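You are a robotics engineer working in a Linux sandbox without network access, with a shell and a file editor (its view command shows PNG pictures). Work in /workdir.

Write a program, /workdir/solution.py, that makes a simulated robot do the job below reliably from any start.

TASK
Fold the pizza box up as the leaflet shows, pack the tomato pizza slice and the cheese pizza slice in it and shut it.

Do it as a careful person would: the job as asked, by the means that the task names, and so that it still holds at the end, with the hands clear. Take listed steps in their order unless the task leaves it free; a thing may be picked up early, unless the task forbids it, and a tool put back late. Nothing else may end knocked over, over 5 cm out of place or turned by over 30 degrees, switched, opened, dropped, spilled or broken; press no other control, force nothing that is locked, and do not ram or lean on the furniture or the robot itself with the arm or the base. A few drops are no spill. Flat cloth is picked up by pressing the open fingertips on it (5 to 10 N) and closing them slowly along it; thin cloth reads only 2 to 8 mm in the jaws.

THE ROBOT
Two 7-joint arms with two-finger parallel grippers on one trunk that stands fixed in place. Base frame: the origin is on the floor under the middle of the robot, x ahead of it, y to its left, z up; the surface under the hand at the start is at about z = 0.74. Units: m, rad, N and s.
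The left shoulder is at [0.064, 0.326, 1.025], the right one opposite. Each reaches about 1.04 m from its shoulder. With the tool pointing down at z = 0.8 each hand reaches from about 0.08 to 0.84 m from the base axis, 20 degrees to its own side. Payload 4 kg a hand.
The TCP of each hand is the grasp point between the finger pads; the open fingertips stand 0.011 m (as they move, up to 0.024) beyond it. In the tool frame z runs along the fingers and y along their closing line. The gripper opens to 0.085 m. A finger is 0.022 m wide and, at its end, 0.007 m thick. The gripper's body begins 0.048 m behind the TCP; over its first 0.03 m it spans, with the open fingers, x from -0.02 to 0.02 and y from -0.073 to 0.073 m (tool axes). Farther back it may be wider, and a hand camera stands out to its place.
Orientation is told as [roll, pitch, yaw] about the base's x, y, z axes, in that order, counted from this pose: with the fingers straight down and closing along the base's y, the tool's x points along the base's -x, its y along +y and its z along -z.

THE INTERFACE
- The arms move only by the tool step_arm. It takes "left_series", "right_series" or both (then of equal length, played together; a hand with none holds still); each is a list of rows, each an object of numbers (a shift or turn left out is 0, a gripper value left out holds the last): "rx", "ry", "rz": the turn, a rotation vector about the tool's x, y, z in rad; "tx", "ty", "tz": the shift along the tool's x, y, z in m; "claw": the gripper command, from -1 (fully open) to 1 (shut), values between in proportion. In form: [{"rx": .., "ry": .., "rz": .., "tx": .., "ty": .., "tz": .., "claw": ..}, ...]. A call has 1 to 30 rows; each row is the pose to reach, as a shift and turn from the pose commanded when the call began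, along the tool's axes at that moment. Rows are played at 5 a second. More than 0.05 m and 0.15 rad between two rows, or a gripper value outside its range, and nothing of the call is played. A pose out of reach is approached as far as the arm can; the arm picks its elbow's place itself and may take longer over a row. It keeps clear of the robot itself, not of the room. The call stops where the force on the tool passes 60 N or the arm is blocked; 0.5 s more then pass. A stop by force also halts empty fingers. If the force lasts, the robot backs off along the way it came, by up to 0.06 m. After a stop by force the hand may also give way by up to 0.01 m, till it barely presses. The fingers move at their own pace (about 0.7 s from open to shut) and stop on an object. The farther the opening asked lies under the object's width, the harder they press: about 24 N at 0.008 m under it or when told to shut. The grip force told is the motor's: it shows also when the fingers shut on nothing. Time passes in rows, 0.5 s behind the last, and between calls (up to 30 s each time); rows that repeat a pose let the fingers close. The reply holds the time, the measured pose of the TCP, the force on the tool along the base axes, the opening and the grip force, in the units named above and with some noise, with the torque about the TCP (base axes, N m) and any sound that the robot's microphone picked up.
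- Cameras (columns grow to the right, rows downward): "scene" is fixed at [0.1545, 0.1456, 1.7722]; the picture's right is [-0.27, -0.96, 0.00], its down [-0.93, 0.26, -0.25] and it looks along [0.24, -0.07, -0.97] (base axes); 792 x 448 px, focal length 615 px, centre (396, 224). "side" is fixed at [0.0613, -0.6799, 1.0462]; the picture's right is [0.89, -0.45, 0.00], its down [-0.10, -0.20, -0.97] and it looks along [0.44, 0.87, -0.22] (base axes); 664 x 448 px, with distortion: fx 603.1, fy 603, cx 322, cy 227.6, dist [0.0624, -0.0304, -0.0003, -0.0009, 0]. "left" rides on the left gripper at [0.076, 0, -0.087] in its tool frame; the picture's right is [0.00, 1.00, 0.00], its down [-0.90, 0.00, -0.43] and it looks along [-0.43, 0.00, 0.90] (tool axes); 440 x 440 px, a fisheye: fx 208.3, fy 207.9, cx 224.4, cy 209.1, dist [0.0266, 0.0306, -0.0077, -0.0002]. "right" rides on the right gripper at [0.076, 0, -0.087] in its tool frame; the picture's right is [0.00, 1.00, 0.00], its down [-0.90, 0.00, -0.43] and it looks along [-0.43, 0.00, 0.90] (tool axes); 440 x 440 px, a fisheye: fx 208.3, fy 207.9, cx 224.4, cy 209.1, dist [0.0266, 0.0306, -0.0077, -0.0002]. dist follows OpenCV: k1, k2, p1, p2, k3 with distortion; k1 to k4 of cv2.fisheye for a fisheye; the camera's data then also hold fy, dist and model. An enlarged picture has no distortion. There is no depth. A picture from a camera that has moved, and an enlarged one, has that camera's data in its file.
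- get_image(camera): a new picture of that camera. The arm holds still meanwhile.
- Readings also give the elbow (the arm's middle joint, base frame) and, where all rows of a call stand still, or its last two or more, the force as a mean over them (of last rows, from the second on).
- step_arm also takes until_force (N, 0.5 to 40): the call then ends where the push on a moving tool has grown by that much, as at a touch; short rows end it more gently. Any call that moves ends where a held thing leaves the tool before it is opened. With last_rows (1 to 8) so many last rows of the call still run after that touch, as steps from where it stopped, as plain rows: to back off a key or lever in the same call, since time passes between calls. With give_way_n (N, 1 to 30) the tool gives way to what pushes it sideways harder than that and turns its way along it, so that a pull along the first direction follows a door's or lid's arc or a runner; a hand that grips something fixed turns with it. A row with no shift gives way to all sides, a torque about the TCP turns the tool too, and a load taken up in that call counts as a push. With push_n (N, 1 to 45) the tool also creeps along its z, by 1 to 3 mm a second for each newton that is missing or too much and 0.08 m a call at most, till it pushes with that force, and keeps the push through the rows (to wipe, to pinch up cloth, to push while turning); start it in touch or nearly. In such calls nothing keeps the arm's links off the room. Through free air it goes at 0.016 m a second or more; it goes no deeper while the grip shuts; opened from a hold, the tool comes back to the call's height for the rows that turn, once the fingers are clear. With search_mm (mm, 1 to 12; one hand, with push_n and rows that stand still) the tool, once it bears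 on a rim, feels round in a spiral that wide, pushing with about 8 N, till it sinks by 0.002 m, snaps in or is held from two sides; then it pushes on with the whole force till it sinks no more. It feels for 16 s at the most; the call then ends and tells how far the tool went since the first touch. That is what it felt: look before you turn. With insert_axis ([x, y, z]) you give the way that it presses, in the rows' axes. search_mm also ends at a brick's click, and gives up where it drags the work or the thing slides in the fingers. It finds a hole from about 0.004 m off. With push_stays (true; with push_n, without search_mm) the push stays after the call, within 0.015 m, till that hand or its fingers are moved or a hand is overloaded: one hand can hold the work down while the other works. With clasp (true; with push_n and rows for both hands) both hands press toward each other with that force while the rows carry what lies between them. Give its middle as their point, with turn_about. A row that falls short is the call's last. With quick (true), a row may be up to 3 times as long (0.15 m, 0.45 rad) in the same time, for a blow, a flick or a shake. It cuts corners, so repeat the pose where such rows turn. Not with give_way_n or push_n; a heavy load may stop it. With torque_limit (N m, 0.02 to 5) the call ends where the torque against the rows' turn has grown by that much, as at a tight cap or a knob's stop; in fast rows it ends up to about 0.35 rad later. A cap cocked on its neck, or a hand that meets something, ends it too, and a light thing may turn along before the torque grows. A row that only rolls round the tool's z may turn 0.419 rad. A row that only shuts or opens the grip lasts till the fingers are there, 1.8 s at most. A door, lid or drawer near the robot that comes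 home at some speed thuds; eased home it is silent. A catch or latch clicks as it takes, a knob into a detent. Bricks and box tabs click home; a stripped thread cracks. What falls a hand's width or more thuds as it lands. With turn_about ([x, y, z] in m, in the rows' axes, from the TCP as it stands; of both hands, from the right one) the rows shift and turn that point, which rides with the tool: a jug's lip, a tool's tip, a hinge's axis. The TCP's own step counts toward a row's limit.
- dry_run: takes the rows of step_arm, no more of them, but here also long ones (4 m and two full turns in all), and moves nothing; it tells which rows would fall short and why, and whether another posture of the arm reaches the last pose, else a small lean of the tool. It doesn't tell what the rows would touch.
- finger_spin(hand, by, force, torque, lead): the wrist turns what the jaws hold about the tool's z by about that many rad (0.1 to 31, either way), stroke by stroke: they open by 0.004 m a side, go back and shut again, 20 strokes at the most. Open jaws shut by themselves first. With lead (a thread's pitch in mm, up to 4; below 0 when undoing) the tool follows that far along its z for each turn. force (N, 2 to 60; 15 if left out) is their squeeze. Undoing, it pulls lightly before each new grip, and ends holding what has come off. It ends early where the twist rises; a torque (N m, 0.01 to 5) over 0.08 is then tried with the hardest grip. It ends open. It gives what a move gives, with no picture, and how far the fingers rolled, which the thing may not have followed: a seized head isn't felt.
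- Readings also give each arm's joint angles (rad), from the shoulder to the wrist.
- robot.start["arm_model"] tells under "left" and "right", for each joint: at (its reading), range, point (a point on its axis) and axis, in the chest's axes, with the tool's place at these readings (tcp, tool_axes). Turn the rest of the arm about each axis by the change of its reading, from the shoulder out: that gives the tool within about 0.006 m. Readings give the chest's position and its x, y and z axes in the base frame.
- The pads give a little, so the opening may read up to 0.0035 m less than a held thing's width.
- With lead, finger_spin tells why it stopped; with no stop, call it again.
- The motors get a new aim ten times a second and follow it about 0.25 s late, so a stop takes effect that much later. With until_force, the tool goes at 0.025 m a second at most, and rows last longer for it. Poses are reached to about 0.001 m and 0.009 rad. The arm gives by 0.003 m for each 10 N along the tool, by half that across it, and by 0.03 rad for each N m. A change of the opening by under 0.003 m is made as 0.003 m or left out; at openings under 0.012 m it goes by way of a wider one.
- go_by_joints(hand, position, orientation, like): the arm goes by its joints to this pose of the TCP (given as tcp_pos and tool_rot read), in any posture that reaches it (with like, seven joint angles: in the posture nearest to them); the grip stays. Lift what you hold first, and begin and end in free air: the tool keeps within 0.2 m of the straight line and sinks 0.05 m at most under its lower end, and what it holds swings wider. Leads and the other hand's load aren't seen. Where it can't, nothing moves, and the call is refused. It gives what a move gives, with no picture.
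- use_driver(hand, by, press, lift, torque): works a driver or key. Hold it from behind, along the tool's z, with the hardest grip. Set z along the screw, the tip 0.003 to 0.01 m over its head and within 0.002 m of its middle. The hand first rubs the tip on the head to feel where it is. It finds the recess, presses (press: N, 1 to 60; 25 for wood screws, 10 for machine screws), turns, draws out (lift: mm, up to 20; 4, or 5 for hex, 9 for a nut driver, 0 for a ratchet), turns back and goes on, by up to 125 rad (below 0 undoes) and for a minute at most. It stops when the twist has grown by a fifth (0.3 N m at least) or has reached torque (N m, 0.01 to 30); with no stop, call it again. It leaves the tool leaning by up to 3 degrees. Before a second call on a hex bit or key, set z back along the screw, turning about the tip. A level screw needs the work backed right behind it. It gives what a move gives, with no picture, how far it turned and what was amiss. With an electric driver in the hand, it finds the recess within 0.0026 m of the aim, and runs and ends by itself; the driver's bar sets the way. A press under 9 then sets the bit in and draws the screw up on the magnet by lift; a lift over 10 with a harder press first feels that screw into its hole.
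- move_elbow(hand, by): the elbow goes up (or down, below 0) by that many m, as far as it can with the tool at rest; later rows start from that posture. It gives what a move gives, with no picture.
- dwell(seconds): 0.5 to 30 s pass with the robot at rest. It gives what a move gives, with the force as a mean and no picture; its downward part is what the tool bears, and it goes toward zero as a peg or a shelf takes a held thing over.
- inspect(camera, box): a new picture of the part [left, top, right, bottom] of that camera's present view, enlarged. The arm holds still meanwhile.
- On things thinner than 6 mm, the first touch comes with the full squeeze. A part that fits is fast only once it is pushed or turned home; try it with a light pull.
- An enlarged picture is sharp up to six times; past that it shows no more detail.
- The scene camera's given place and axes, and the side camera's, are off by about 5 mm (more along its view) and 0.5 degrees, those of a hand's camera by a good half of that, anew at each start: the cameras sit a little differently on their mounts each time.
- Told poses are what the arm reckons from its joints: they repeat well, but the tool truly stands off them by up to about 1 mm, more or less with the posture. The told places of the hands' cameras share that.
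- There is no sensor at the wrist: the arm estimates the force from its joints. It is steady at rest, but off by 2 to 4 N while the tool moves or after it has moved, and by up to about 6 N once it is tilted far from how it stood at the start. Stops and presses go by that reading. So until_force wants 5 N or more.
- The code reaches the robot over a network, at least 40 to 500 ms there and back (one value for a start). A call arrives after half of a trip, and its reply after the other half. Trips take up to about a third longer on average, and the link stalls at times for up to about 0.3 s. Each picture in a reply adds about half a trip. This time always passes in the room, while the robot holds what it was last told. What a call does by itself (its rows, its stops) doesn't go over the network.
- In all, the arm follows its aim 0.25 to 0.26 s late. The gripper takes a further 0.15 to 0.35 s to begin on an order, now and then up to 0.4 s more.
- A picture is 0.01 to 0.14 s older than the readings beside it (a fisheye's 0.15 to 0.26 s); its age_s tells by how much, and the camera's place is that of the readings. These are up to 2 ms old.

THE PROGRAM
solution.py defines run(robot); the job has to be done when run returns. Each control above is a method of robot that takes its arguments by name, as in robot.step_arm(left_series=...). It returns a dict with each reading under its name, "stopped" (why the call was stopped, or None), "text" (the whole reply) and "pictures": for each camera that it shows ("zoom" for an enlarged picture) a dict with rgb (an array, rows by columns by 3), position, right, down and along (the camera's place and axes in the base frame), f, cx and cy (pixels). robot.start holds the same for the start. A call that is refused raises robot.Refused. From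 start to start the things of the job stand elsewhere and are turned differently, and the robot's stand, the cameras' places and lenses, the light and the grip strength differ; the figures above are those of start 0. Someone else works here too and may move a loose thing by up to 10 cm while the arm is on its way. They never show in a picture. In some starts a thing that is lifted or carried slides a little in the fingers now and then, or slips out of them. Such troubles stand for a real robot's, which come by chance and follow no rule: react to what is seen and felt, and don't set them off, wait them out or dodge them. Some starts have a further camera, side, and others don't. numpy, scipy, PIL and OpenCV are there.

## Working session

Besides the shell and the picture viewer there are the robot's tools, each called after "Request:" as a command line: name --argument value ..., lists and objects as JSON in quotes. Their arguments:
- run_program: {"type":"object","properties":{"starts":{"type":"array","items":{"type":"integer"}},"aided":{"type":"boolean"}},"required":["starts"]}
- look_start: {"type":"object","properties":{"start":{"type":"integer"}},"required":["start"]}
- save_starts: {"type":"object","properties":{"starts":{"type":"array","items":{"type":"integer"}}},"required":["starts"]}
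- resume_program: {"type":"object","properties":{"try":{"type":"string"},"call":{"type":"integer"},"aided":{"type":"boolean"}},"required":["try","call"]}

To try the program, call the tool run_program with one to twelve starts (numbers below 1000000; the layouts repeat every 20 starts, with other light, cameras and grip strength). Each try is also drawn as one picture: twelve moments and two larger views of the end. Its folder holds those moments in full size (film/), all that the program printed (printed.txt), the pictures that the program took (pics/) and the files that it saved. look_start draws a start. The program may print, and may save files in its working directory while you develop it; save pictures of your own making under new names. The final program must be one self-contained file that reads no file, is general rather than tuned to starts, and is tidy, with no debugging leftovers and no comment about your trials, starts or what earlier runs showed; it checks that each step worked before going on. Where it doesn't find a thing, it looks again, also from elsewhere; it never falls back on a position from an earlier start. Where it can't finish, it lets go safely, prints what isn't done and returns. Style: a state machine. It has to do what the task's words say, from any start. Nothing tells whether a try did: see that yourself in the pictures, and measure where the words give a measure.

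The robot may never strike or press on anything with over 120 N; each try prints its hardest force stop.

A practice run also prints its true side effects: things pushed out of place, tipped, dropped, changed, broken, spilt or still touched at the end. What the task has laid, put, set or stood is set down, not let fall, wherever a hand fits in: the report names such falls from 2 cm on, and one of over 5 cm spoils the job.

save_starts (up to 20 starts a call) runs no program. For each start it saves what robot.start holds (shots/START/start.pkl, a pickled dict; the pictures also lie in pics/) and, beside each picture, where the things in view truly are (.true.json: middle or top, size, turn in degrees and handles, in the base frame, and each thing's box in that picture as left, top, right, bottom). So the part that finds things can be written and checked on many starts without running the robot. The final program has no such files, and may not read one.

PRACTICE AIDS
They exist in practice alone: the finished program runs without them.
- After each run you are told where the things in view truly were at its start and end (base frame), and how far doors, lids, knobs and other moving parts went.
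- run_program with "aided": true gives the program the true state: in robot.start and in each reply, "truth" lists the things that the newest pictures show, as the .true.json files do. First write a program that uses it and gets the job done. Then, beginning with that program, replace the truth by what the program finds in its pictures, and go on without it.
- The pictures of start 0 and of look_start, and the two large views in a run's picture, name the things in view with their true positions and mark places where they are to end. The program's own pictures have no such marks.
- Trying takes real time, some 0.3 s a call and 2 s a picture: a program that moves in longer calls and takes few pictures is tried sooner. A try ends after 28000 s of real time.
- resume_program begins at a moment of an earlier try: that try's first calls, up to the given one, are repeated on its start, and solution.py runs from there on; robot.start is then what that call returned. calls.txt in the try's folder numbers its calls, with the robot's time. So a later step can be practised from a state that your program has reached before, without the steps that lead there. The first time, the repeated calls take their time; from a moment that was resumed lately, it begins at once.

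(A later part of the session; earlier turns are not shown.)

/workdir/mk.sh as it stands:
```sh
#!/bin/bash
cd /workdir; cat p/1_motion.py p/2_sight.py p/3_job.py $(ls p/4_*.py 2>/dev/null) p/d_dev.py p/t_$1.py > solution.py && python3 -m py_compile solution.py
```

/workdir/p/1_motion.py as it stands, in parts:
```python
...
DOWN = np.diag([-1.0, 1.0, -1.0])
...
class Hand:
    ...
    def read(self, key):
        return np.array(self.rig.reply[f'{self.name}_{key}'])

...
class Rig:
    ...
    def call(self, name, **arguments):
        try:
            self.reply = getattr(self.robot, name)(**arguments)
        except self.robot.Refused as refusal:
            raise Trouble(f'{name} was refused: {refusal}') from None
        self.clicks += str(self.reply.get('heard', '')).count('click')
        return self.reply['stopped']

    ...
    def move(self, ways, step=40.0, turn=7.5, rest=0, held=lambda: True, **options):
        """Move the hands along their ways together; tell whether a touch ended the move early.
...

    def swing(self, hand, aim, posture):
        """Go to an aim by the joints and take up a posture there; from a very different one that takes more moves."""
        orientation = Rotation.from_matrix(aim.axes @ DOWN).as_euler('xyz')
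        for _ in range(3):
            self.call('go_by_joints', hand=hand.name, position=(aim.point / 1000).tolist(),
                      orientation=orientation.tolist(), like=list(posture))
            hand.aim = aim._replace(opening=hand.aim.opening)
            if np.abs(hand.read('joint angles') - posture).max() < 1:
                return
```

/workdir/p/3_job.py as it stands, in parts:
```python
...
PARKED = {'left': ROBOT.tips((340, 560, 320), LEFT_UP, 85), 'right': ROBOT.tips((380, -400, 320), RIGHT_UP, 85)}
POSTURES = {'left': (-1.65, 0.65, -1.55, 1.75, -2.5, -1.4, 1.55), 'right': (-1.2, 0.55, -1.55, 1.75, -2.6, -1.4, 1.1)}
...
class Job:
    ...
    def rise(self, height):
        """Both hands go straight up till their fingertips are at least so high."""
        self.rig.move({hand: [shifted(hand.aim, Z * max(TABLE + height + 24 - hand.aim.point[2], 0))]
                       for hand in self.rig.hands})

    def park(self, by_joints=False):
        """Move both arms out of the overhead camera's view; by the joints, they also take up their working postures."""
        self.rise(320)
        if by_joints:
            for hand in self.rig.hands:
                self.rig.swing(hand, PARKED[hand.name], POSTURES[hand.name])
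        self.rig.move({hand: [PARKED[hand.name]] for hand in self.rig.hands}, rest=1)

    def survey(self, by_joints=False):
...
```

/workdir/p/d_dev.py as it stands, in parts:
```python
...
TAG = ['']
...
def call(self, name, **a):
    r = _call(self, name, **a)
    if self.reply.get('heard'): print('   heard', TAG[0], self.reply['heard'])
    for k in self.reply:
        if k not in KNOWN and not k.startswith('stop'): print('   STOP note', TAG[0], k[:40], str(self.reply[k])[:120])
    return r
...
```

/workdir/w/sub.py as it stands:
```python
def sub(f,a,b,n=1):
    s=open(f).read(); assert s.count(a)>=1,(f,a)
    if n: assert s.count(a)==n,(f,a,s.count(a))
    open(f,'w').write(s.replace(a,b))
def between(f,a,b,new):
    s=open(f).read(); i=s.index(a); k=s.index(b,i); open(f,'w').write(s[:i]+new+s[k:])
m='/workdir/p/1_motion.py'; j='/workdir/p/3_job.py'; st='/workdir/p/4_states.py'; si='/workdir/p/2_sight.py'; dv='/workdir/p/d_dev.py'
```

Request:
run_program --starts '[125,123,133,118,128,136,110,113]' --aided true

```text
start 125: the program ran to its end; ended at 39 s after 5 calls; force stops 0; side effects: none; picture: runs/080_start125/film.png
truly, at the start (base frame, m): pizza box middle [0.351, 0.188, 0.741], turned 0.0 degrees; tomato pizza slice middle [0.609, -0.078, 0.757], turned -169.0 degrees; pizza box inside top [0.351, 0.19, 0.743], turned 0.0 degrees; cheese pizza slice middle [0.523, -0.095, 0.757], turned -169.0 degrees; pizza box right lid wing middle [0.445, 0.408, 0.741], turned to 0.0 degrees (shut 90.0, open 0.0); pizza box right back ear middle [0.455, 0.299, 0.741], turned to 0.0 degrees (shut 90.0, open 0.0); pizza box lid middle [0.349, 0.404, 0.741], turned to -0.0 degrees (shut 90.0, open 0.0); pizza box back wall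 middle [0.35, 0.299, 0.741], turned to -0.0 degrees (shut 90.0, open 0.0); clear pane middle [0.473, -0.25, 0.794], turned 0.0 degrees; leaflet middle [0.738, 0.29, 0.873], turned -95.0 degrees; pizza box lid flap middle [0.349, 0.505, 0.741], turned to 0.0 degrees (shut 90.0, open 0.0); pizza box right side middle [0.456, 0.189, 0.741], turned to 0.0 degrees (shut 90.0, open 0.0); pizza board middle [0.566, -0.087, 0.744], turned 101.0 degrees; pizza box inner wall middle [0.351, 0.023, 0.741], turned to 0.0 degrees (shut 90.0, open 0.0); pizza box right front ear middle [0.457, 0.076, 0.741], turned to -0.0 degrees (shut 90.0, open 0.0); pizza box left lid wing middle [0.254, 0.407, 0.741], turned to 0.0 degrees (shut 90.0, open 0.0)
truly, at the end (base frame, m): pizza box middle [0.351, 0.188, 0.741], turned 0.0 degrees; tomato pizza slice middle [0.609, -0.078, 0.757], turned -169.0 degrees; pizza box inside top [0.351, 0.19, 0.743], turned 0.0 degrees; cheese pizza slice middle [0.523, -0.095, 0.757], turned -169.0 degrees; post cap middle [0.343, -0.395, 0.748], turned -90.0 degrees; clear pane middle [0.473, -0.25, 0.794], turned 0.0 degrees; post cap middle [0.343, -0.47, 0.748], turned -90.0 degrees; yellow sign middle [0.473, -0.31, 0.765], turned 0.0 degrees; pizza box lid flap middle [0.349, 0.505, 0.741], turned to 0.0 degrees (shut 90.0, open 0.0); chopstick case middle [0.383, 0.675, 0.749], turned -90.0 degrees; guard base middle [0.488, -0.495, 0.756], turned -90.0 degrees; pane holder middle [0.473, -0.28, 0.752], turned 0.0 degrees; pizza box lid middle [0.349, 0.404, 0.741], turned to -0.0 degrees (shut 90.0, open 0.0); pizza box left lid wing middle [0.254, 0.407, 0.741], turned to 0.0 degrees (shut 90.0, open 0.0); pizza box right lid wing middle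 [0.445, 0.408, 0.741], turned to 0.0 degrees (shut 90.0, open 0.0); grooved post middle [0.448, -0.7, 0.834], turned -90.0 degrees
truly, parts that move: pizza box right lid wing turns from 90 (shut) to 0 (open) degrees: 0 at the start, 0 to 0 on the way, 0 at the end; pizza box right back ear turns from 90 (shut) to 0 (open) degrees: 0 at the start, 0 to 0 on the way, 0 at the end; pizza box lid turns from 90 (shut) to 0 (open) degrees: -0 at the start, -0 to -0 on the way, -0 at the end; pizza box back wall turns from 90 (shut) to 0 (open) degrees: -0 at the start, -0 to -0 on the way, -0 at the end; pizza box lid flap turns from 90 (shut) to 0 (open) degrees: 0 at the start, 0 to 0 on the way, 0 at the end; pizza box right side turns from 90 (shut) to 0 (open) degrees: 0 at the start, 0 to 0 on the way, 0 at the end; pizza box inner wall turns from 90 (shut) to 0 (open) degrees: 0 at the start, 0 to 0 on the way, 0 at the end; pizza box right front ear turns from 90 (shut) to 0 (open) degrees: -0 at the start, -0 to -0 on the way, -0 at the end
[[0.6, 0.5, 1.1, 1.6, -0.5, 1.3, -2.5], [0.3, 0.4, -0.3, 1.4, 0.1, 1.4, 2.5]]
18 left [1.37, -0.58, 1.43, 1.67, -2.56, -1.56, 1.61] None [0.1 0.  0.3]
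27 left [-1.67, 0.59, -1.62, 1.61, -2.55, -1.57, 1.6] None [0.2 0.3 0.5]
38 right [-1.35, 0.5, -1.69, 1.7, -2.64, -1.51, 1.19] None [-0.2 -0.4 -0.2]

start 123: the program ran to its end; ended at 29 s after 4 calls; force stops 0; side effects: none; picture: runs/080_start123/film.png
truly, at the start (base frame, m): pizza box middle [0.425, 0.212, 0.741], turned 29.0 degrees; tomato pizza slice middle [0.407, -0.085, 0.757], turned -176.0 degrees; pizza box inside top [0.424, 0.213, 0.743], turned 29.0 degrees; cheese pizza slice middle [0.32, -0.092, 0.757], turned -176.0 degrees; pizza box right back ear middle [0.465, 0.359, 0.741], turned to 0.0 degrees (shut 90.0, open 0.0); pizza box right side middle [0.518, 0.262, 0.741], turned to 0.0 degrees (shut 90.0, open 0.0); pizza box right lid wing middle [0.404, 0.45, 0.741], turned to 0.0 degrees (shut 90.0, open 0.0); pizza box back wall middle [0.372, 0.309, 0.741], turned to -0.0 degrees (shut 90.0, open 0.0); clear pane middle [0.473, -0.25, 0.794], turned 0.0 degrees; pizza box lid middle [0.322, 0.402, 0.741], turned to -0.0 degrees (shut 90.0, open 0.0); pizza box right front ear middle [0.572, 0.164, 0.741], turned to -0.0 degrees (shut 90.0, open 0.0); leaflet middle [0.746, 0.182, 0.873], turned -95.0 degrees; pizza board middle [0.363, -0.089, 0.744], turned 94.0 degrees; pizza box inner wall middle [0.504, 0.067, 0.741], turned to 0.0 degrees (shut 90.0, open 0.0); pizza box left front ear middle [0.386, 0.063, 0.741], turned to -0.0 degrees (shut 90.0, open 0.0); pizza box front wall middle [0.478, 0.115, 0.741], turned to -0.0 degrees (shut 90.0, open 0.0)
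truly, at the end (base frame, m): pizza box middle [0.425, 0.212, 0.741], turned 29.0 degrees; tomato pizza slice middle [0.407, -0.085, 0.757], turned -176.0 degrees; pizza box inside top [0.424, 0.213, 0.743], turned 29.0 degrees; cheese pizza slice middle [0.32, -0.092, 0.757], turned -176.0 degrees; post cap middle [0.343, -0.395, 0.748], turned -90.0 degrees; clear pane middle [0.473, -0.25, 0.794], turned 0.0 degrees; post cap middle [0.343, -0.47, 0.748], turned -90.0 degrees; yellow sign middle [0.473, -0.31, 0.765], turned 0.0 degrees; pizza box lid flap middle [0.274, 0.491, 0.741], turned to 0.0 degrees (shut 90.0, open 0.0); chopstick case middle [0.383, 0.675, 0.749], turned -90.0 degrees; guard base middle [0.488, -0.495, 0.756], turned -90.0 degrees; pane holder middle [0.473, -0.28, 0.752], turned 0.0 degrees; pizza box right lid wing middle [0.404, 0.45, 0.741], turned to 0.0 degrees (shut 90.0, open 0.0); pizza box lid middle [0.322, 0.402, 0.741], turned to -0.0 degrees (shut 90.0, open 0.0); grooved post middle [0.448, -0.7, 0.834], turned -90.0 degrees; lunch box lid middle [0.523, 0.702, 0.757], turned -90.0 degrees
truly, parts that move: pizza box right back ear turns from 90 (shut) to 0 (open) degrees: 0 at the start, 0 to 0 on the way, 0 at the end; pizza box right side turns from 90 (shut) to 0 (open) degrees: 0 at the start, 0 to 0 on the way, 0 at the end; pizza box right lid wing turns from 90 (shut) to 0 (open) degrees: 0 at the start, 0 to 0 on the way, 0 at the end; pizza box back wall turns from 90 (shut) to 0 (open) degrees: -0 at the start, -0 to -0 on the way, -0 at the end; pizza box lid turns from 90 (shut) to 0 (open) degrees: -0 at the start, -0 to -0 on the way, -0 at the end; pizza box right front ear turns from 90 (shut) to 0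 (open) degrees: -0 at the start, -0 to -0 on the way, -0 at the end; pizza box inner wall turns from 90 (shut) to 0 (open) degrees: 0 at the start, 0 to 0 on the way, 0 at the end; pizza box left front ear turns from 90 (shut) to 0 (open) degrees: -0 at the start, -0 to -0 on the way, -0 at the end
[[0.6, 0.6, 1.2, 1.5, -0.6, 1.4, -2.5], [0.4, 0.4, -0.3, 1.3, 0.1, 1.4, 2.5]]
17 left [-1.67, 0.58, -1.62, 1.62, -2.56, -1.56, 1.6] None [-0.3  0.1 -0.5]
28 right [-1.35, 0.5, -1.69, 1.71, -2.64, -1.5, 1.18] None [-0.5  0.2 -0.4]

start 133: the program ran to its end; ended at 30 s after 4 calls; force stops 0; side effects: none; picture: runs/080_start133/film.png
truly, at the start (base frame, m): pizza box middle [0.428, 0.22, 0.741], turned 27.0 degrees; tomato pizza slice middle [0.566, -0.025, 0.757], turned -152.0 degrees; pizza box inside top [0.428, 0.221, 0.743], turned 27.0 degrees; cheese pizza slice middle [0.489, -0.066, 0.757], turned -152.0 degrees; pizza box right back ear middle [0.473, 0.366, 0.741], turned to 0.0 degrees (shut 90.0, open 0.0); pizza box right side middle [0.523, 0.267, 0.741], turned to 0.0 degrees (shut 90.0, open 0.0); pizza box back wall middle [0.379, 0.319, 0.741], turned to -0.0 degrees (shut 90.0, open 0.0); pizza box right lid wing middle [0.415, 0.459, 0.741], turned to 0.0 degrees (shut 90.0, open 0.0); pizza box lid middle [0.331, 0.413, 0.741], turned to -0.0 degrees (shut 90.0, open 0.0); clear pane middle [0.473, -0.2, 0.794], turned 0.0 degrees; pizza box right front ear middle [0.573, 0.167, 0.741], turned to -0.0 degrees (shut 90.0, open 0.0); pizza box left back ear middle [0.285, 0.271, 0.741], turned to 0.0 degrees (shut 90.0, open 0.0); pizza box front wall middle [0.478, 0.121, 0.741], turned to -0.0 degrees (shut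 90.0, open 0.0); pizza box left side middle [0.334, 0.172, 0.741], turned to 0.0 degrees (shut 90.0, open 0.0); pizza box left lid wing middle [0.244, 0.373, 0.741], turned to 0.0 degrees (shut 90.0, open 0.0); pizza box lid flap middle [0.286, 0.503, 0.741], turned to 0.0 degrees (shut 90.0, open 0.0)
truly, at the end (base frame, m): pizza box middle [0.428, 0.22, 0.741], turned 27.0 degrees; tomato pizza slice middle [0.566, -0.025, 0.757], turned -152.0 degrees; pizza box inside top [0.428, 0.221, 0.743], turned 27.0 degrees; cheese pizza slice middle [0.489, -0.066, 0.757], turned -152.0 degrees; post cap middle [0.343, -0.42, 0.748], turned -90.0 degrees; post cap middle [0.343, -0.345, 0.748], turned -90.0 degrees; guard base middle [0.488, -0.445, 0.756], turned -90.0 degrees; pizza box lid flap middle [0.286, 0.503, 0.741], turned to 0.0 degrees (shut 90.0, open 0.0); yellow sign middle [0.473, -0.26, 0.765], turned 0.0 degrees; grooved post middle [0.448, -0.65, 0.834], turned -90.0 degrees; pizza box right lid wing middle [0.415, 0.459, 0.741], turned to 0.0 degrees (shut 90.0, open 0.0); clear pane middle [0.473, -0.2, 0.794], turned 0.0 degrees; pizza box lid middle [0.331, 0.413, 0.741], turned to -0.0 degrees (shut 90.0, open 0.0); chopstick case middle [0.383, 0.725, 0.749], turned -90.0 degrees; pane holder middle [0.473, -0.23, 0.752], turned 0.0 degrees; grooved post middle [0.538, -0.65, 0.834], turned -90.0 degrees
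truly, parts that move: pizza box right back ear turns from 90 (shut) to 0 (open) degrees: 0 at the start, 0 to 0 on the way, 0 at the end; pizza box right side turns from 90 (shut) to 0 (open) degrees: 0 at the start, 0 to 0 on the way, 0 at the end; pizza box back wall turns from 90 (shut) to 0 (open) degrees: -0 at the start, -0 to -0 on the way, -0 at the end; pizza box right lid wing turns from 90 (shut) to 0 (open) degrees: 0 at the start, 0 to 0 on the way, 0 at the end; pizza box lid turns from 90 (shut) to 0 (open) degrees: -0 at the start, -0 to -0 on the way, -0 at the end; pizza box right front ear turns from 90 (shut) to 0 (open) degrees: -0 at the start, -0 to -0 on the way, -0 at the end; pizza box left back ear turns from 90 (shut) to 0 (open) degrees: 0 at the start, 0 to 0 on the way, 0 at the end; pizza box front wall turns from 90 (shut) to 0 (open) degrees: -0 at the start, -0 to -0 on the way, -0 at the end
[[0.7, 0.6, 1.2, 1.7, -0.6, 1.3, -2.5], [0.4, 0.4, -0.3, 1.3, 0.1, 1.5, 2.5]]
19 left [-1.67, 0.58, -1.62, 1.62, -2.56, -1.56, 1.61] None [ 0.   0.1 -0.2]
29 right [-1.34, 0.51, -1.69, 1.7, -2.64, -1.51, 1.18] None [ 0.4 -0.2 -0.1]

start 118: the program ran to its end; ended at 30 s after 4 calls; force stops 0; side effects: none; picture: runs/080_start118/film.png
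truly, at the start (base frame, m): pizza box middle [0.385, 0.191, 0.741], turned -5.0 degrees; tomato pizza slice middle [0.517, -0.146, 0.757], turned 76.0 degrees; pizza box inside top [0.385, 0.193, 0.743], turned -5.0 degrees; cheese pizza slice middle [0.537, -0.06, 0.757], turned 76.0 degrees; clear pane middle [0.473, -0.25, 0.794], turned 0.0 degrees; pizza box right lid wing middle [0.501, 0.401, 0.741], turned to 0.0 degrees (shut 90.0, open 0.0); pizza box right back ear middle [0.5, 0.291, 0.741], turned to 0.0 degrees (shut 90.0, open 0.0); pizza board middle [0.527, -0.103, 0.744], turned -14.0 degrees; pane holder middle [0.473, -0.28, 0.752], turned 0.0 degrees; pizza box lid middle [0.405, 0.406, 0.741], turned to -0.0 degrees (shut 90.0, open 0.0); yellow sign middle [0.473, -0.31, 0.765], turned 0.0 degrees; pizza box back wall middle [0.395, 0.301, 0.741], turned to -0.0 degrees (shut 90.0, open 0.0); pizza box inner wall middle [0.37, 0.027, 0.741], turned to 0.0 degrees (shut 90.0, open 0.0); pizza box lid flap middle [0.415, 0.507, 0.741], turned to 0.0 degrees (shut 90.0, open 0.0); pizza box wall top middle [0.373, 0.054, 0.741], turned to 0.0 degrees (shut 90.0, open 0.0); pizza box right side middle [0.49, 0.181, 0.741], turned to 0.0 degrees (shut 90.0, open 0.0)
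truly, at the end (base frame, m): pizza box middle [0.385, 0.191, 0.741], turned -5.0 degrees; tomato pizza slice middle [0.517, -0.146, 0.757], turned 76.0 degrees; pizza box inside top [0.385, 0.193, 0.743], turned -5.0 degrees; cheese pizza slice middle [0.537, -0.06, 0.757], turned 76.0 degrees; post cap middle [0.343, -0.395, 0.748], turned -90.0 degrees; clear pane middle [0.473, -0.25, 0.794], turned 0.0 degrees; post cap middle [0.343, -0.47, 0.748], turned -90.0 degrees; yellow sign middle [0.473, -0.31, 0.765], turned 0.0 degrees; pizza box lid flap middle [0.415, 0.507, 0.741], turned to 0.0 degrees (shut 90.0, open 0.0); chopstick case middle [0.383, 0.675, 0.749], turned -90.0 degrees; guard base middle [0.488, -0.495, 0.756], turned -90.0 degrees; pane holder middle [0.473, -0.28, 0.752], turned 0.0 degrees; pizza box left lid wing middle [0.31, 0.418, 0.741], turned to 0.0 degrees (shut 90.0, open 0.0); pizza box lid middle [0.405, 0.406, 0.741], turned to -0.0 degrees (shut 90.0, open 0.0); grooved post middle [0.448, -0.7, 0.834], turned -90.0 degrees; lunch box lid middle [0.523, 0.702, 0.757], turned -90.0 degrees
truly, parts that move: pizza box right lid wing turns from 90 (shut) to 0 (open) degrees: 0 at the start, 0 to 0 on the way, 0 at the end; pizza box right back ear turns from 90 (shut) to 0 (open) degrees: 0 at the start, 0 to 0 on the way, 0 at the end; pizza box lid turns from 90 (shut) to 0 (open) degrees: -0 at the start, -0 to -0 on the way, -0 at the end; pizza box back wall turns from 90 (shut) to 0 (open) degrees: -0 at the start, -0 to -0 on the way, -0 at the end; pizza box inner wall turns from 90 (shut) to 0 (open) degrees: 0 at the start, 0 to 0 on the way, 0 at the end; pizza box lid flap turns from 90 (shut) to 0 (open) degrees: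 0 at the start, 0 to 0 on the way, 0 at the end; pizza box wall top turns from 90 (shut) to 0 (open) degrees: 0 at the start, 0 to 0 on the way, 0 at the end; pizza box right side turns from 90 (shut) to 0 (open) degrees: 0 at the start, 0 to 0 on the way, 0 at the end
[[0.4, 0.6, 0.8, 1.3, -0.4, 1.4, -2.7], [0.1, 0.4, -0.6, 1.5, 0.2, 1.3, 2.4]]
18 left [-1.67, 0.59, -1.63, 1.61, -2.55, -1.57, 1.6] None [0.7 0.3 0.1]
29 right [-1.34, 0.51, -1.69, 1.7, -2.64, -1.51, 1.17] None [ 0.1 -0.4 -0.1]

start 128: the program ran to its end; ended at 29 s after 4 calls; force stops 0; side effects: none; picture: runs/080_start128/film.png
truly, at the start (base frame, m): pizza box middle [0.469, 0.232, 0.741], turned 5.0 degrees; tomato pizza slice middle [0.363, -0.082, 0.757], turned -21.0 degrees; pizza box inside top [0.468, 0.233, 0.743], turned 5.0 degrees; cheese pizza slice middle [0.445, -0.113, 0.757], turned -21.0 degrees; pizza box right lid wing middle [0.545, 0.459, 0.741], turned to 0.0 degrees (shut 90.0, open 0.0); pizza board middle [0.404, -0.098, 0.744], turned -111.0 degrees; pizza box lid middle [0.45, 0.447, 0.741], turned to -0.0 degrees (shut 90.0, open 0.0); pizza box inner wall middle [0.483, 0.067, 0.741], turned to 0.0 degrees (shut 90.0, open 0.0); pizza box lid flap middle [0.441, 0.548, 0.741], turned to 0.0 degrees (shut 90.0, open 0.0); pizza box right back ear middle [0.564, 0.351, 0.741], turned to 0.0 degrees (shut 90.0, open 0.0); clear pane middle [0.473, -0.25, 0.794], turned 0.0 degrees; pizza box wall top middle [0.481, 0.094, 0.741], turned to 0.0 degrees (shut 90.0, open 0.0); pizza box back wall middle [0.459, 0.342, 0.741], turned to -0.0 degrees (shut 90.0, open 0.0); pizza box front wall middle [0.478, 0.121, 0.741], turned to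 -0.0 degrees (shut 90.0, open 0.0); pizza box left front ear middle [0.373, 0.11, 0.741], turned to -0.0 degrees (shut 90.0, open 0.0); pizza box left lid wing middle [0.354, 0.442, 0.741], turned to 0.0 degrees (shut 90.0, open 0.0)
truly, at the end (base frame, m): pizza box middle [0.469, 0.232, 0.741], turned 5.0 degrees; tomato pizza slice middle [0.363, -0.082, 0.757], turned -21.0 degrees; pizza box inside top [0.468, 0.233, 0.743], turned 5.0 degrees; cheese pizza slice middle [0.445, -0.113, 0.757], turned -21.0 degrees; post cap middle [0.343, -0.395, 0.748], turned -90.0 degrees; clear pane middle [0.473, -0.25, 0.794], turned 0.0 degrees; post cap middle [0.343, -0.47, 0.748], turned -90.0 degrees; yellow sign middle [0.473, -0.31, 0.765], turned 0.0 degrees; chopstick case middle [0.383, 0.675, 0.749], turned -90.0 degrees; pizza box lid flap middle [0.441, 0.548, 0.741], turned to 0.0 degrees (shut 90.0, open 0.0); guard base middle [0.488, -0.495, 0.756], turned -90.0 degrees; pizza box left lid wing middle [0.354, 0.442, 0.741], turned to 0.0 degrees (shut 90.0, open 0.0); pane holder middle [0.473, -0.28, 0.752], turned 0.0 degrees; pizza box lid middle [0.45, 0.447, 0.741], turned to -0.0 degrees (shut 90.0, open 0.0); grooved post middle [0.448, -0.7, 0.834], turned -90.0 degrees; lunch box lid middle [0.523, 0.702, 0.757], turned -90.0 degrees
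truly, parts that move: pizza box right lid wing turns from 90 (shut) to 0 (open) degrees: 0 at the start, 0 to 0 on the way, 0 at the end; pizza box lid turns from 90 (shut) to 0 (open) degrees: -0 at the start, -0 to -0 on the way, -0 at the end; pizza box inner wall turns from 90 (shut) to 0 (open) degrees: 0 at the start, 0 to 0 on the way, 0 at the end; pizza box lid flap turns from 90 (shut) to 0 (open) degrees: 0 at the start, 0 to 0 on the way, 0 at the end; pizza box right back ear turns from 90 (shut) to 0 (open) degrees: 0 at the start, 0 to 0 on the way, 0 at the end; pizza box wall top turns from 90 (shut) to 0 (open) degrees: 0 at the start, 0 to 0 on the way, 0 at the end; pizza box back wall turns from 90 (shut) to 0 (open) degrees: -0 at the start, -0 to -0 on the way, -0 at the end; pizza box front wall turns from 90 (shut) to 0 (open) degrees: -0 at the start, -0 to -0 on the way, -0 at the end
[[0.2, 0.5, 0.8, 1.4, -0.4, 1.3, -2.5], [0.4, 0.5, -0.3, 1.4, 0.1, 1.3, 2.4]]
18 left [-1.67, 0.58, -1.62, 1.62, -2.56, -1.56, 1.6] None [-0.1  0.  -0.4]
28 right [-1.35, 0.51, -1.7, 1.7, -2.64, -1.51, 1.17] None [ 0.3 -0.4  0.3]

start 136: the program ran to its end; ended at 32 s after 4 calls; force stops 0; side effects: none; picture: runs/080_start136/film.png
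truly, at the start (base frame, m): pizza box middle [0.444, 0.233, 0.741], turned -11.0 degrees; tomato pizza slice middle [0.458, -0.106, 0.757], turned 172.0 degrees; pizza box inside top [0.445, 0.234, 0.743], turned -11.0 degrees; cheese pizza slice middle [0.371, -0.094, 0.757], turned 172.0 degrees; clear pane middle [0.473, -0.25, 0.794], turned 0.0 degrees; pizza board middle [0.414, -0.1, 0.744], turned 82.0 degrees; pane holder middle [0.473, -0.28, 0.752], turned 0.0 degrees; yellow sign middle [0.473, -0.31, 0.765], turned 0.0 degrees; pizza box back wall middle [0.465, 0.342, 0.741], turned to -0.0 degrees (shut 90.0, open 0.0); pizza box right side middle [0.548, 0.213, 0.741], turned to 0.0 degrees (shut 90.0, open 0.0); pizza box right back ear middle [0.569, 0.322, 0.741], turned to 0.0 degrees (shut 90.0, open 0.0); pizza box left side middle [0.341, 0.252, 0.741], turned to 0.0 degrees (shut 90.0, open 0.0); pizza box left back ear middle [0.361, 0.361, 0.741], turned to 0.0 degrees (shut 90.0, open 0.0); pizza box inner wall middle [0.414, 0.071, 0.741], turned to 0.0 degrees (shut 90.0, open 0.0); pizza box right front ear middle [0.527, 0.103, 0.741], turned to -0.0 degrees (shut 90.0, open 0.0); pizza box front wall middle [0.424, 0.124, 0.741], turned to -0.0 degrees (shut 90.0, open 0.0)
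truly, at the end (base frame, m): pizza box middle [0.444, 0.233, 0.741], turned -11.0 degrees; tomato pizza slice middle [0.458, -0.106, 0.757], turned 172.0 degrees; pizza box inside top [0.445, 0.234, 0.743], turned -11.0 degrees; cheese pizza slice middle [0.371, -0.094, 0.757], turned 172.0 degrees; post cap middle [0.343, -0.395, 0.748], turned -90.0 degrees; clear pane middle [0.473, -0.25, 0.794], turned 0.0 degrees; post cap middle [0.343, -0.47, 0.748], turned -90.0 degrees; yellow sign middle [0.473, -0.31, 0.765], turned 0.0 degrees; chopstick case middle [0.383, 0.675, 0.749], turned -90.0 degrees; guard base middle [0.488, -0.495, 0.756], turned -90.0 degrees; pizza box left lid wing middle [0.391, 0.466, 0.741], turned to 0.0 degrees (shut 90.0, open 0.0); pane holder middle [0.473, -0.28, 0.752], turned 0.0 degrees; pizza box lid flap middle [0.503, 0.544, 0.741], turned to 0.0 degrees (shut 90.0, open 0.0); pizza box lid middle [0.485, 0.445, 0.741], turned to -0.0 degrees (shut 90.0, open 0.0); pizza box left back ear middle [0.361, 0.361, 0.741], turned to 0.0 degrees (shut 90.0, open 0.0); grooved post middle [0.448, -0.7, 0.834], turned -90.0 degrees
truly, parts that move: pizza box back wall turns from 90 (shut) to 0 (open) degrees: -0 at the start, -0 to -0 on the way, -0 at the end; pizza box right side turns from 90 (shut) to 0 (open) degrees: 0 at the start, 0 to 0 on the way, 0 at the end; pizza box right back ear turns from 90 (shut) to 0 (open) degrees: 0 at the start, 0 to 0 on the way, 0 at the end; pizza box left side turns from 90 (shut) to 0 (open) degrees: 0 at the start, 0 to 0 on the way, 0 at the end; pizza box left back ear turns from 90 (shut) to 0 (open) degrees: 0 at the start, 0 to 0 on the way, 0 at the end; pizza box inner wall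 turns from 90 (shut) to 0 (open) degrees: 0 at the start, 0 to 0 on the way, 0 at the end; pizza box right front ear turns from 90 (shut) to 0 (open) degrees: -0 at the start, -0 to -0 on the way, -0 at the end; pizza box front wall turns from 90 (shut) to 0 (open) degrees: -0 at the start, -0 to -0 on the way, -0 at the end
[[2.4, -0.8, 1.4, 1.5, 0.8, 1.7, 2.2], [0.1, 0.6, -0.5, 1.3, 0.3, 1.4, 2.5]]
18 left [-1.66, 0.59, -1.62, 1.61, -2.55, -1.57, 1.6] None [ 0.2 -0.5  0.4]
31 right [-1.35, 0.51, -1.7, 1.71, -2.64, -1.51, 1.17] None [ 0.1  0.  -0.4]

start 110: the program ran to its end; ended at 33 s after 4 calls; force stops 0; side effects: none; picture: runs/080_start110/film.png
truly, at the start (base frame, m): pizza box middle [0.438, 0.165, 0.741], turned -4.0 degrees; tomato pizza slice middle [0.369, -0.157, 0.757], turned -1.0 degrees; pizza box inside top [0.438, 0.167, 0.743], turned -4.0 degrees; cheese pizza slice middle [0.457, -0.158, 0.757], turned -1.0 degrees; pizza box right lid wing middle [0.548, 0.378, 0.741], turned to 0.0 degrees (shut 90.0, open 0.0); clear pane middle [0.473, -0.3, 0.794], turned 0.0 degrees; pizza box right back ear middle [0.551, 0.268, 0.741], turned to 0.0 degrees (shut 90.0, open 0.0); pizza box lid middle [0.453, 0.381, 0.741], turned to -0.0 degrees (shut 90.0, open 0.0); pizza box back wall middle [0.445, 0.276, 0.741], turned to -0.0 degrees (shut 90.0, open 0.0); pizza board middle [0.413, -0.157, 0.744], turned -91.0 degrees; pizza box lid flap middle [0.46, 0.482, 0.741], turned to 0.0 degrees (shut 90.0, open 0.0); pane holder middle [0.473, -0.33, 0.752], turned 0.0 degrees; pizza box right side middle [0.543, 0.158, 0.741], turned to 0.0 degrees (shut 90.0, open 0.0); pizza box left lid wing middle [0.358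, 0.391, 0.741], turned to 0.0 degrees (shut 90.0, open 0.0); yellow sign middle [0.473, -0.36, 0.765], turned 0.0 degrees; pizza box left back ear middle [0.34, 0.283, 0.741], turned to 0.0 degrees (shut 90.0, open 0.0)
truly, at the end (base frame, m): pizza box middle [0.438, 0.165, 0.741], turned -4.0 degrees; tomato pizza slice middle [0.369, -0.157, 0.757], turned -1.0 degrees; pizza box inside top [0.438, 0.167, 0.743], turned -4.0 degrees; cheese pizza slice middle [0.457, -0.158, 0.757], turned -1.0 degrees; clear pane middle [0.473, -0.3, 0.794], turned 0.0 degrees; yellow sign middle [0.473, -0.36, 0.765], turned 0.0 degrees; post cap middle [0.343, -0.445, 0.748], turned -90.0 degrees; chopstick case middle [0.383, 0.625, 0.749], turned -90.0 degrees; pane holder middle [0.473, -0.33, 0.752], turned 0.0 degrees; post cap middle [0.343, -0.52, 0.748], turned -90.0 degrees; pizza box lid flap middle [0.46, 0.482, 0.741], turned to 0.0 degrees (shut 90.0, open 0.0); guard base middle [0.488, -0.545, 0.756], turned -90.0 degrees; pizza box left lid wing middle [0.358, 0.391, 0.741], turned to 0.0 degrees (shut 90.0, open 0.0); lunch box lid middle [0.523, 0.652, 0.757], turned -90.0 degrees; pizza box lid middle [0.453, 0.381, 0.741], turned to -0.0 degrees (shut 90.0, open 0.0); pizza board middle [0.413, -0.157, 0.744], turned -91.0 degrees
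truly, parts that move: pizza box right lid wing turns from 90 (shut) to 0 (open) degrees: 0 at the start, 0 to 0 on the way, 0 at the end; pizza box right back ear turns from 90 (shut) to 0 (open) degrees: 0 at the start, 0 to 0 on the way, 0 at the end; pizza box lid turns from 90 (shut) to 0 (open) degrees: -0 at the start, -0 to -0 on the way, -0 at the end; pizza box back wall turns from 90 (shut) to 0 (open) degrees: -0 at the start, -0 to -0 on the way, -0 at the end; pizza box lid flap turns from 90 (shut) to 0 (open) degrees: 0 at the start, 0 to 0 on the way, 0 at the end; pizza box right side turns from 90 (shut) to 0 (open) degrees: 0 at the start, 0 to 0 on the way, 0 at the end; pizza box left lid wing turns from 90 (shut) to 0 (open) degrees: 0 at the start, 0 to 0 on the way, 0 at the end; pizza box left back ear turns from 90 (shut) to 0 (open) degrees: 0 at the start, 0 to 0 on the way, 0 at the end
[[0.5, 0.5, 0.9, 1.5, -0.4, 1.3, -2.7], [-0.1, 0.6, -0.8, 1.4, 0.4, 1.3, 2.5]]
20 left [-1.67, 0.59, -1.63, 1.61, -2.56, -1.56, 1.6] None [ 0.1 -0.2  0.3]
31 right [-1.35, 0.5, -1.69, 1.71, -2.64, -1.51, 1.18] None [-0.5 -0.2 -0. ]

start 113: the program ran to its end; ended at 25 s after 4 calls; force stops 0; side effects: none; picture: runs/080_start113/film.png
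truly, at the start (base frame, m): pizza box middle [0.428, 0.22, 0.741], turned 27.0 degrees; tomato pizza slice middle [0.566, -0.025, 0.757], turned -152.0 degrees; pizza box inside top [0.428, 0.221, 0.743], turned 27.0 degrees; cheese pizza slice middle [0.489, -0.066, 0.757], turned -152.0 degrees; pizza box right side middle [0.523, 0.268, 0.741], turned to 0.0 degrees (shut 90.0, open 0.0); pizza box right back ear middle [0.473, 0.366, 0.741], turned to 0.0 degrees (shut 90.0, open 0.0); pizza box right front ear middle [0.573, 0.167, 0.741], turned to -0.0 degrees (shut 90.0, open 0.0); pizza box back wall middle [0.378, 0.319, 0.741], turned to -0.0 degrees (shut 90.0, open 0.0); pizza box front wall middle [0.478, 0.121, 0.741], turned to -0.0 degrees (shut 90.0, open 0.0); pizza box wall top middle [0.491, 0.097, 0.741], turned to 0.0 degrees (shut 90.0, open 0.0); pizza box right lid wing middle [0.415, 0.459, 0.741], turned to 0.0 degrees (shut 90.0, open 0.0); pizza box left side middle [0.334, 0.172, 0.741], turned to 0.0 degrees (shut 90.0, open 0.0); pizza box inner wall middle [0.503, 0.073, 0.741], turned to 0.0 degrees (shut 90.0, open 0.0); clear pane middle [0.473, -0.2, 0.794], turned 0.0 degrees; leaflet middle [0.771, 0.163, 0.873], turned -94.0 degrees; pizza box lid middle [0.331, 0.413, 0.741], turned to -0.0 degrees (shut 90.0, open 0.0)
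truly, at the end (base frame, m): pizza box middle [0.428, 0.22, 0.741], turned 27.0 degrees; tomato pizza slice middle [0.566, -0.025, 0.757], turned -152.0 degrees; pizza box inside top [0.428, 0.221, 0.743], turned 27.0 degrees; cheese pizza slice middle [0.489, -0.066, 0.757], turned -152.0 degrees; post cap middle [0.343, -0.42, 0.748], turned -90.0 degrees; post cap middle [0.343, -0.345, 0.748], turned -90.0 degrees; guard base middle [0.488, -0.445, 0.756], turned -90.0 degrees; pizza box lid flap middle [0.285, 0.503, 0.741], turned to 0.0 degrees (shut 90.0, open 0.0); yellow sign middle [0.473, -0.26, 0.765], turned 0.0 degrees; grooved post middle [0.448, -0.65, 0.834], turned -90.0 degrees; pizza box right lid wing middle [0.415, 0.459, 0.741], turned to 0.0 degrees (shut 90.0, open 0.0); clear pane middle [0.473, -0.2, 0.794], turned 0.0 degrees; pizza box lid middle [0.331, 0.413, 0.741], turned to -0.0 degrees (shut 90.0, open 0.0); chopstick case middle [0.383, 0.725, 0.749], turned -90.0 degrees; pane holder middle [0.473, -0.23, 0.752], turned 0.0 degrees; grooved post middle [0.538, -0.65, 0.834], turned -90.0 degrees
truly, parts that move: pizza box right side turns from 90 (shut) to 0 (open) degrees: 0 at the start, 0 to 0 on the way, 0 at the end; pizza box right back ear turns from 90 (shut) to 0 (open) degrees: 0 at the start, 0 to 0 on the way, 0 at the end; pizza box right front ear turns from 90 (shut) to 0 (open) degrees: -0 at the start, -0 to -0 on the way, -0 at the end; pizza box back wall turns from 90 (shut) to 0 (open) degrees: -0 at the start, -0 to -0 on the way, -0 at the end; pizza box front wall turns from 90 (shut) to 0 (open) degrees: -0 at the start, -0 to -0 on the way, -0 at the end; pizza box wall top turns from 90 (shut)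 to 0 (open) degrees: 0 at the start, 0 to 0 on the way, 0 at the end; pizza box right lid wing turns from 90 (shut) to 0 (open) degrees: 0 at the start, 0 to 0 on the way, 0 at the end; pizza box left side turns from 90 (shut) to 0 (open) degrees: 0 at the start, 0 to 0 on the way, 0 at the end
[[-0.5, 0.6, -1.0, 1.5, 0.5, 1.3, 2.6], [0.6, 0.3, -0.2, 1.5, 0.0, 1.4, 2.4]]
12 left [-1.68, 0.59, -1.63, 1.62, -2.56, -1.56, 1.6] None [-0.4  0.4  0.1]
24 right [-1.34, 0.51, -1.7, 1.7, -2.63, -1.52, 1.17] None [0.3 0.3 0.4]
```

```bash
cd /workdir; tail -8 runs/079_start125/moves.txt | cut -c1-330; tail -8 runs/079_start125/printed.txt | cut -c1-400
```

```text
675.8 PLACE take_tray:800 l L [39.9 -81.1 24.3] w10 g[-0.2 2.1 0.5] F[0. -3. 0.] R [46.1 -524.2 320.1] w85 g[0.3 -0. 0.2] F[-0. -0. -2.] Q [3.06, -1.42, 1.56, 1.73, -1.72, -1.56, 1.66] [0.47, 0.35, 1.09] [-1.03, 0.11, -0.89, 1.71, -3.05, -1.37, 1.69] [0.07, -0.37, 1.44]  
677.1 PLACE tip_tray:807 l L [39.7 -81.4 24.3] w10 g[-0.3 1.8 -0.2] F[1. -2. -1.] R [46.1 -524.2 320.1] w85 g[0.3 -0. 0.2] F[-0. -0. -2.] Q [3.06, -1.37, 1.61, 1.73, -1.76, -1.5, 1.67] [0.47, 0.35, 1.11] [-1.03, 0.11, -0.89, 1.71, -3.05, -1.37, 1.69] [0.07, -0.37, 1.44]  
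679.5 PLACE let_go:1199 lr L [39.7 -81.5 24.4] w22 g[0. 0. 0.] F[1. -2. -1.] R [46.1 -524.2 320.1] w85 g[0. 0. 0.] F[-0. -0. -2.] Q [3.06, -1.37, 1.61, 1.73, -1.76, -1.5, 1.67] [0.47, 0.35, 1.11] [-1.03, 0.11, -0.89, 1.71, -3.05, -1.37, 1.69] [0.07, -0.37, 1.44]  
681.1 PLACE rise:673 lr L [40.1 -80.8 200.6] w22 g[0.4 0.7 0.8] F[3. -1. 1.] R [46.2 -524.2 320. ] w85 g[0.1 0. -0.1] F[-0. -1. -3.] Q [3.06, -1.09, 1.44, 1.52, -2.05, -1.7, 1.81] [0.43, 0.35, 1.23] [-1.03, 0.11, -0.89, 1.71, -3.05, -1.37, 1.69] [0.07, -0.37, 1.44]  
682.0 PLACE rise:673 lr L [39.9 -80.9 200.2] w22 g[0.1 0.5 0.4] F[3. -1. 1.] R [46.1 -524.2 320.1] w85 g[0. 0. 0.] F[-0. -1. -3.] Q [3.06, -1.09, 1.44, 1.52, -2.05, -1.7, 1.81] [0.43, 0.35, 1.23] [-1.03, 0.11, -0.89, 1.71, -3.05, -1.37, 1.69] [0.07, -0.37, 1.44]  
685.5 PLACE hover:696 lr L [0.7 100.8 199.5] w85 g[0.7 0.9 -0.4] F[3. -1. -0.] R [-0. -99.8 199.6] w85 g[-0.1 0.2 -0.3] F[-1. -0. -3.] Q [2.49, -0.86, 1.54, 1.85, -2.27, -1.4, 0.6] [0.32, 0.51, 1.31] [0.34, 0.66, -0.81, 1.45, -2.65, -1.24, 0.2] [0.3, -0.25, 1.36]  
689.9 PLACE let_go:1199 lr L [1.5 99.8 199.2] w85 g[0.6 0.2 -0.3] F[3. -1. -1.] R [0.6 -101.2 199.7] w85 g[-0.1 -0.1 0.1] F[-1. -1. -3.] Q [2.49, -0.86, 1.54, 1.85, -2.27, -1.4, 0.6] [0.32, 0.51, 1.31] [0.34, 0.66, -0.81, 1.45, -2.65, -1.24, 0.2] [0.3, -0.25, 1.36]  
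690.7 PLACE rise:673 lr L [1.7 99.8 213. ] w85 g[0.8 0.2 0. ] F[3. -1. 0.] R [0.9 -101.3 213.5] w85 g[0.2 -0.3 0.5] F[1. -0. -4.] Q [2.48, -0.84, 1.52, 1.82, -2.3, -1.43, 0.61] [0.31, 0.51, 1.31] [0.33, 0.65, -0.82, 1.43, -2.66, -1.27, 0.21] [0.3, -0.26, 1.36]  
[654s] PLACE 0.91 at [423.  124.4  -9.7] err [-0.  -0.6  0.3] | true fw=89 top=88 in=91 fS=90 fFE=90 fBE=88 nS=90 nFE=90 nBE=87 | off  clicks 2
   best [395. 110.  -6.] 0.3 now 28.9
   glance 0.83 [-1.4  0.7 -0.1] true-est [ 0.   0.6 -0.3]
   STOP note PLACE left hand out of reach, approached as fa row 1 (row 1: joint 1 at its end (1 is at the shoulder); short by 0.009 m and 0.0 rad)
Trouble while sliding the box to where there is room: the left hand fell short of its pose
[686s] PLACE 0.94 at [422.7 125.7  -9.8] err [-0.3 -0.3  0.2] | true fw=89 top=87 in=92 fS=90 fFE=90 fBE=88 nS=90 nFE=90 nBE=87 | off top=3 clicks 2
   best [390. 110.  -6.] 0.3 now 32.9
Giving up: sliding the box to where there is room did not work in 9 tries. Not done: sliding the box to where there is room; folding up the back wall; folding the lid's far wing; folding the lid's near wing; folding the lid's flap; packing the two slices; shutting the lid.
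```

```bash
cd /workdir; python3 - <<'E'
exec(open('/workdir/w/sub.py').read())
s=open(m).read()
i=s.index("    def swing(self, hand, aim, posture):")
s=s[:i]+'''    def swing(self, hand, aim, posture):
        """Unless the arm is near a posture, take that up at an aim by the joints; it can take more than one move."""
        orientation = Rotation.from_matrix(aim.axes @ DOWN).as_euler('xyz')
        for _ in range(3):
            if np.abs(hand.read('joint angles') - posture).max() < 1:
                return
            self.call('go_by_joints', hand=hand.name, position=(aim.point / 1000).tolist(),
                      orientation=orientation.tolist(), like=list(posture))
            hand.aim = aim._replace(opening=hand.aim.opening)
'''
open(m,'w').write(s)
sub(j,'''        """Move both arms out of the overhead camera's view; by the joints, they also take up their working postures."""
        self.rise(320)
        if by_joints:
            for hand in self.rig.hands:
                self.rig.swing(hand, PARKED[hand.name], POSTURES[hand.name])
        self.rig.move({hand: [PARKED[hand.name]] for hand in self.rig.hands}, rest=1)
''','''        """Move both arms out of the overhead camera's view and into their working postures."""
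        parked = {hand: [PARKED[hand.name]] for hand in self.rig.hands}
        self.rise(320)
        if not by_joints:
            self.rig.move(parked)
        for hand in self.rig.hands:
            self.rig.swing(hand, PARKED[hand.name], POSTURES[hand.name])
        self.rig.move(parked, rest=1)
''')
sub(dv,"    if self.reply.get('heard'): print","    if name == 'go_by_joints': print('   STOP swing', TAG[0], a['hand'], self.reply[a['hand'] + '_joint angles'])\n    if self.reply.get('heard'): print")
E
./mk.sh a; cat w/brief.py
```

```text
import re,glob,sys
for d in sorted(glob.glob(f'/workdir/runs/{sys.argv[1]}_*')):
    out=[];last=None
    for l in open(d+'/printed.txt'):
        m=re.match(r'\[(\d+)s\] (\w+) ([\d.]+)',l)
        if m and m.group(1)!=last:
            last=m.group(1); t=re.search(r'top=(\d+)',l)
            out.append(m.group(2).replace('_','')[:6].lower()+(':'+t.group(1) if t and m.group(2) in('FRONT','TOP','FLAP') else ''))
        if re.match('Trouble|Giving|   STOP',l): out.append('\n   <<'+l.strip()[:130]+'>>\n  ')
        if 'heard' in l: out.append('['+l.split(None,2)[2].strip()+']')
    print(d.split('_')[-1],' '.join(out))
```

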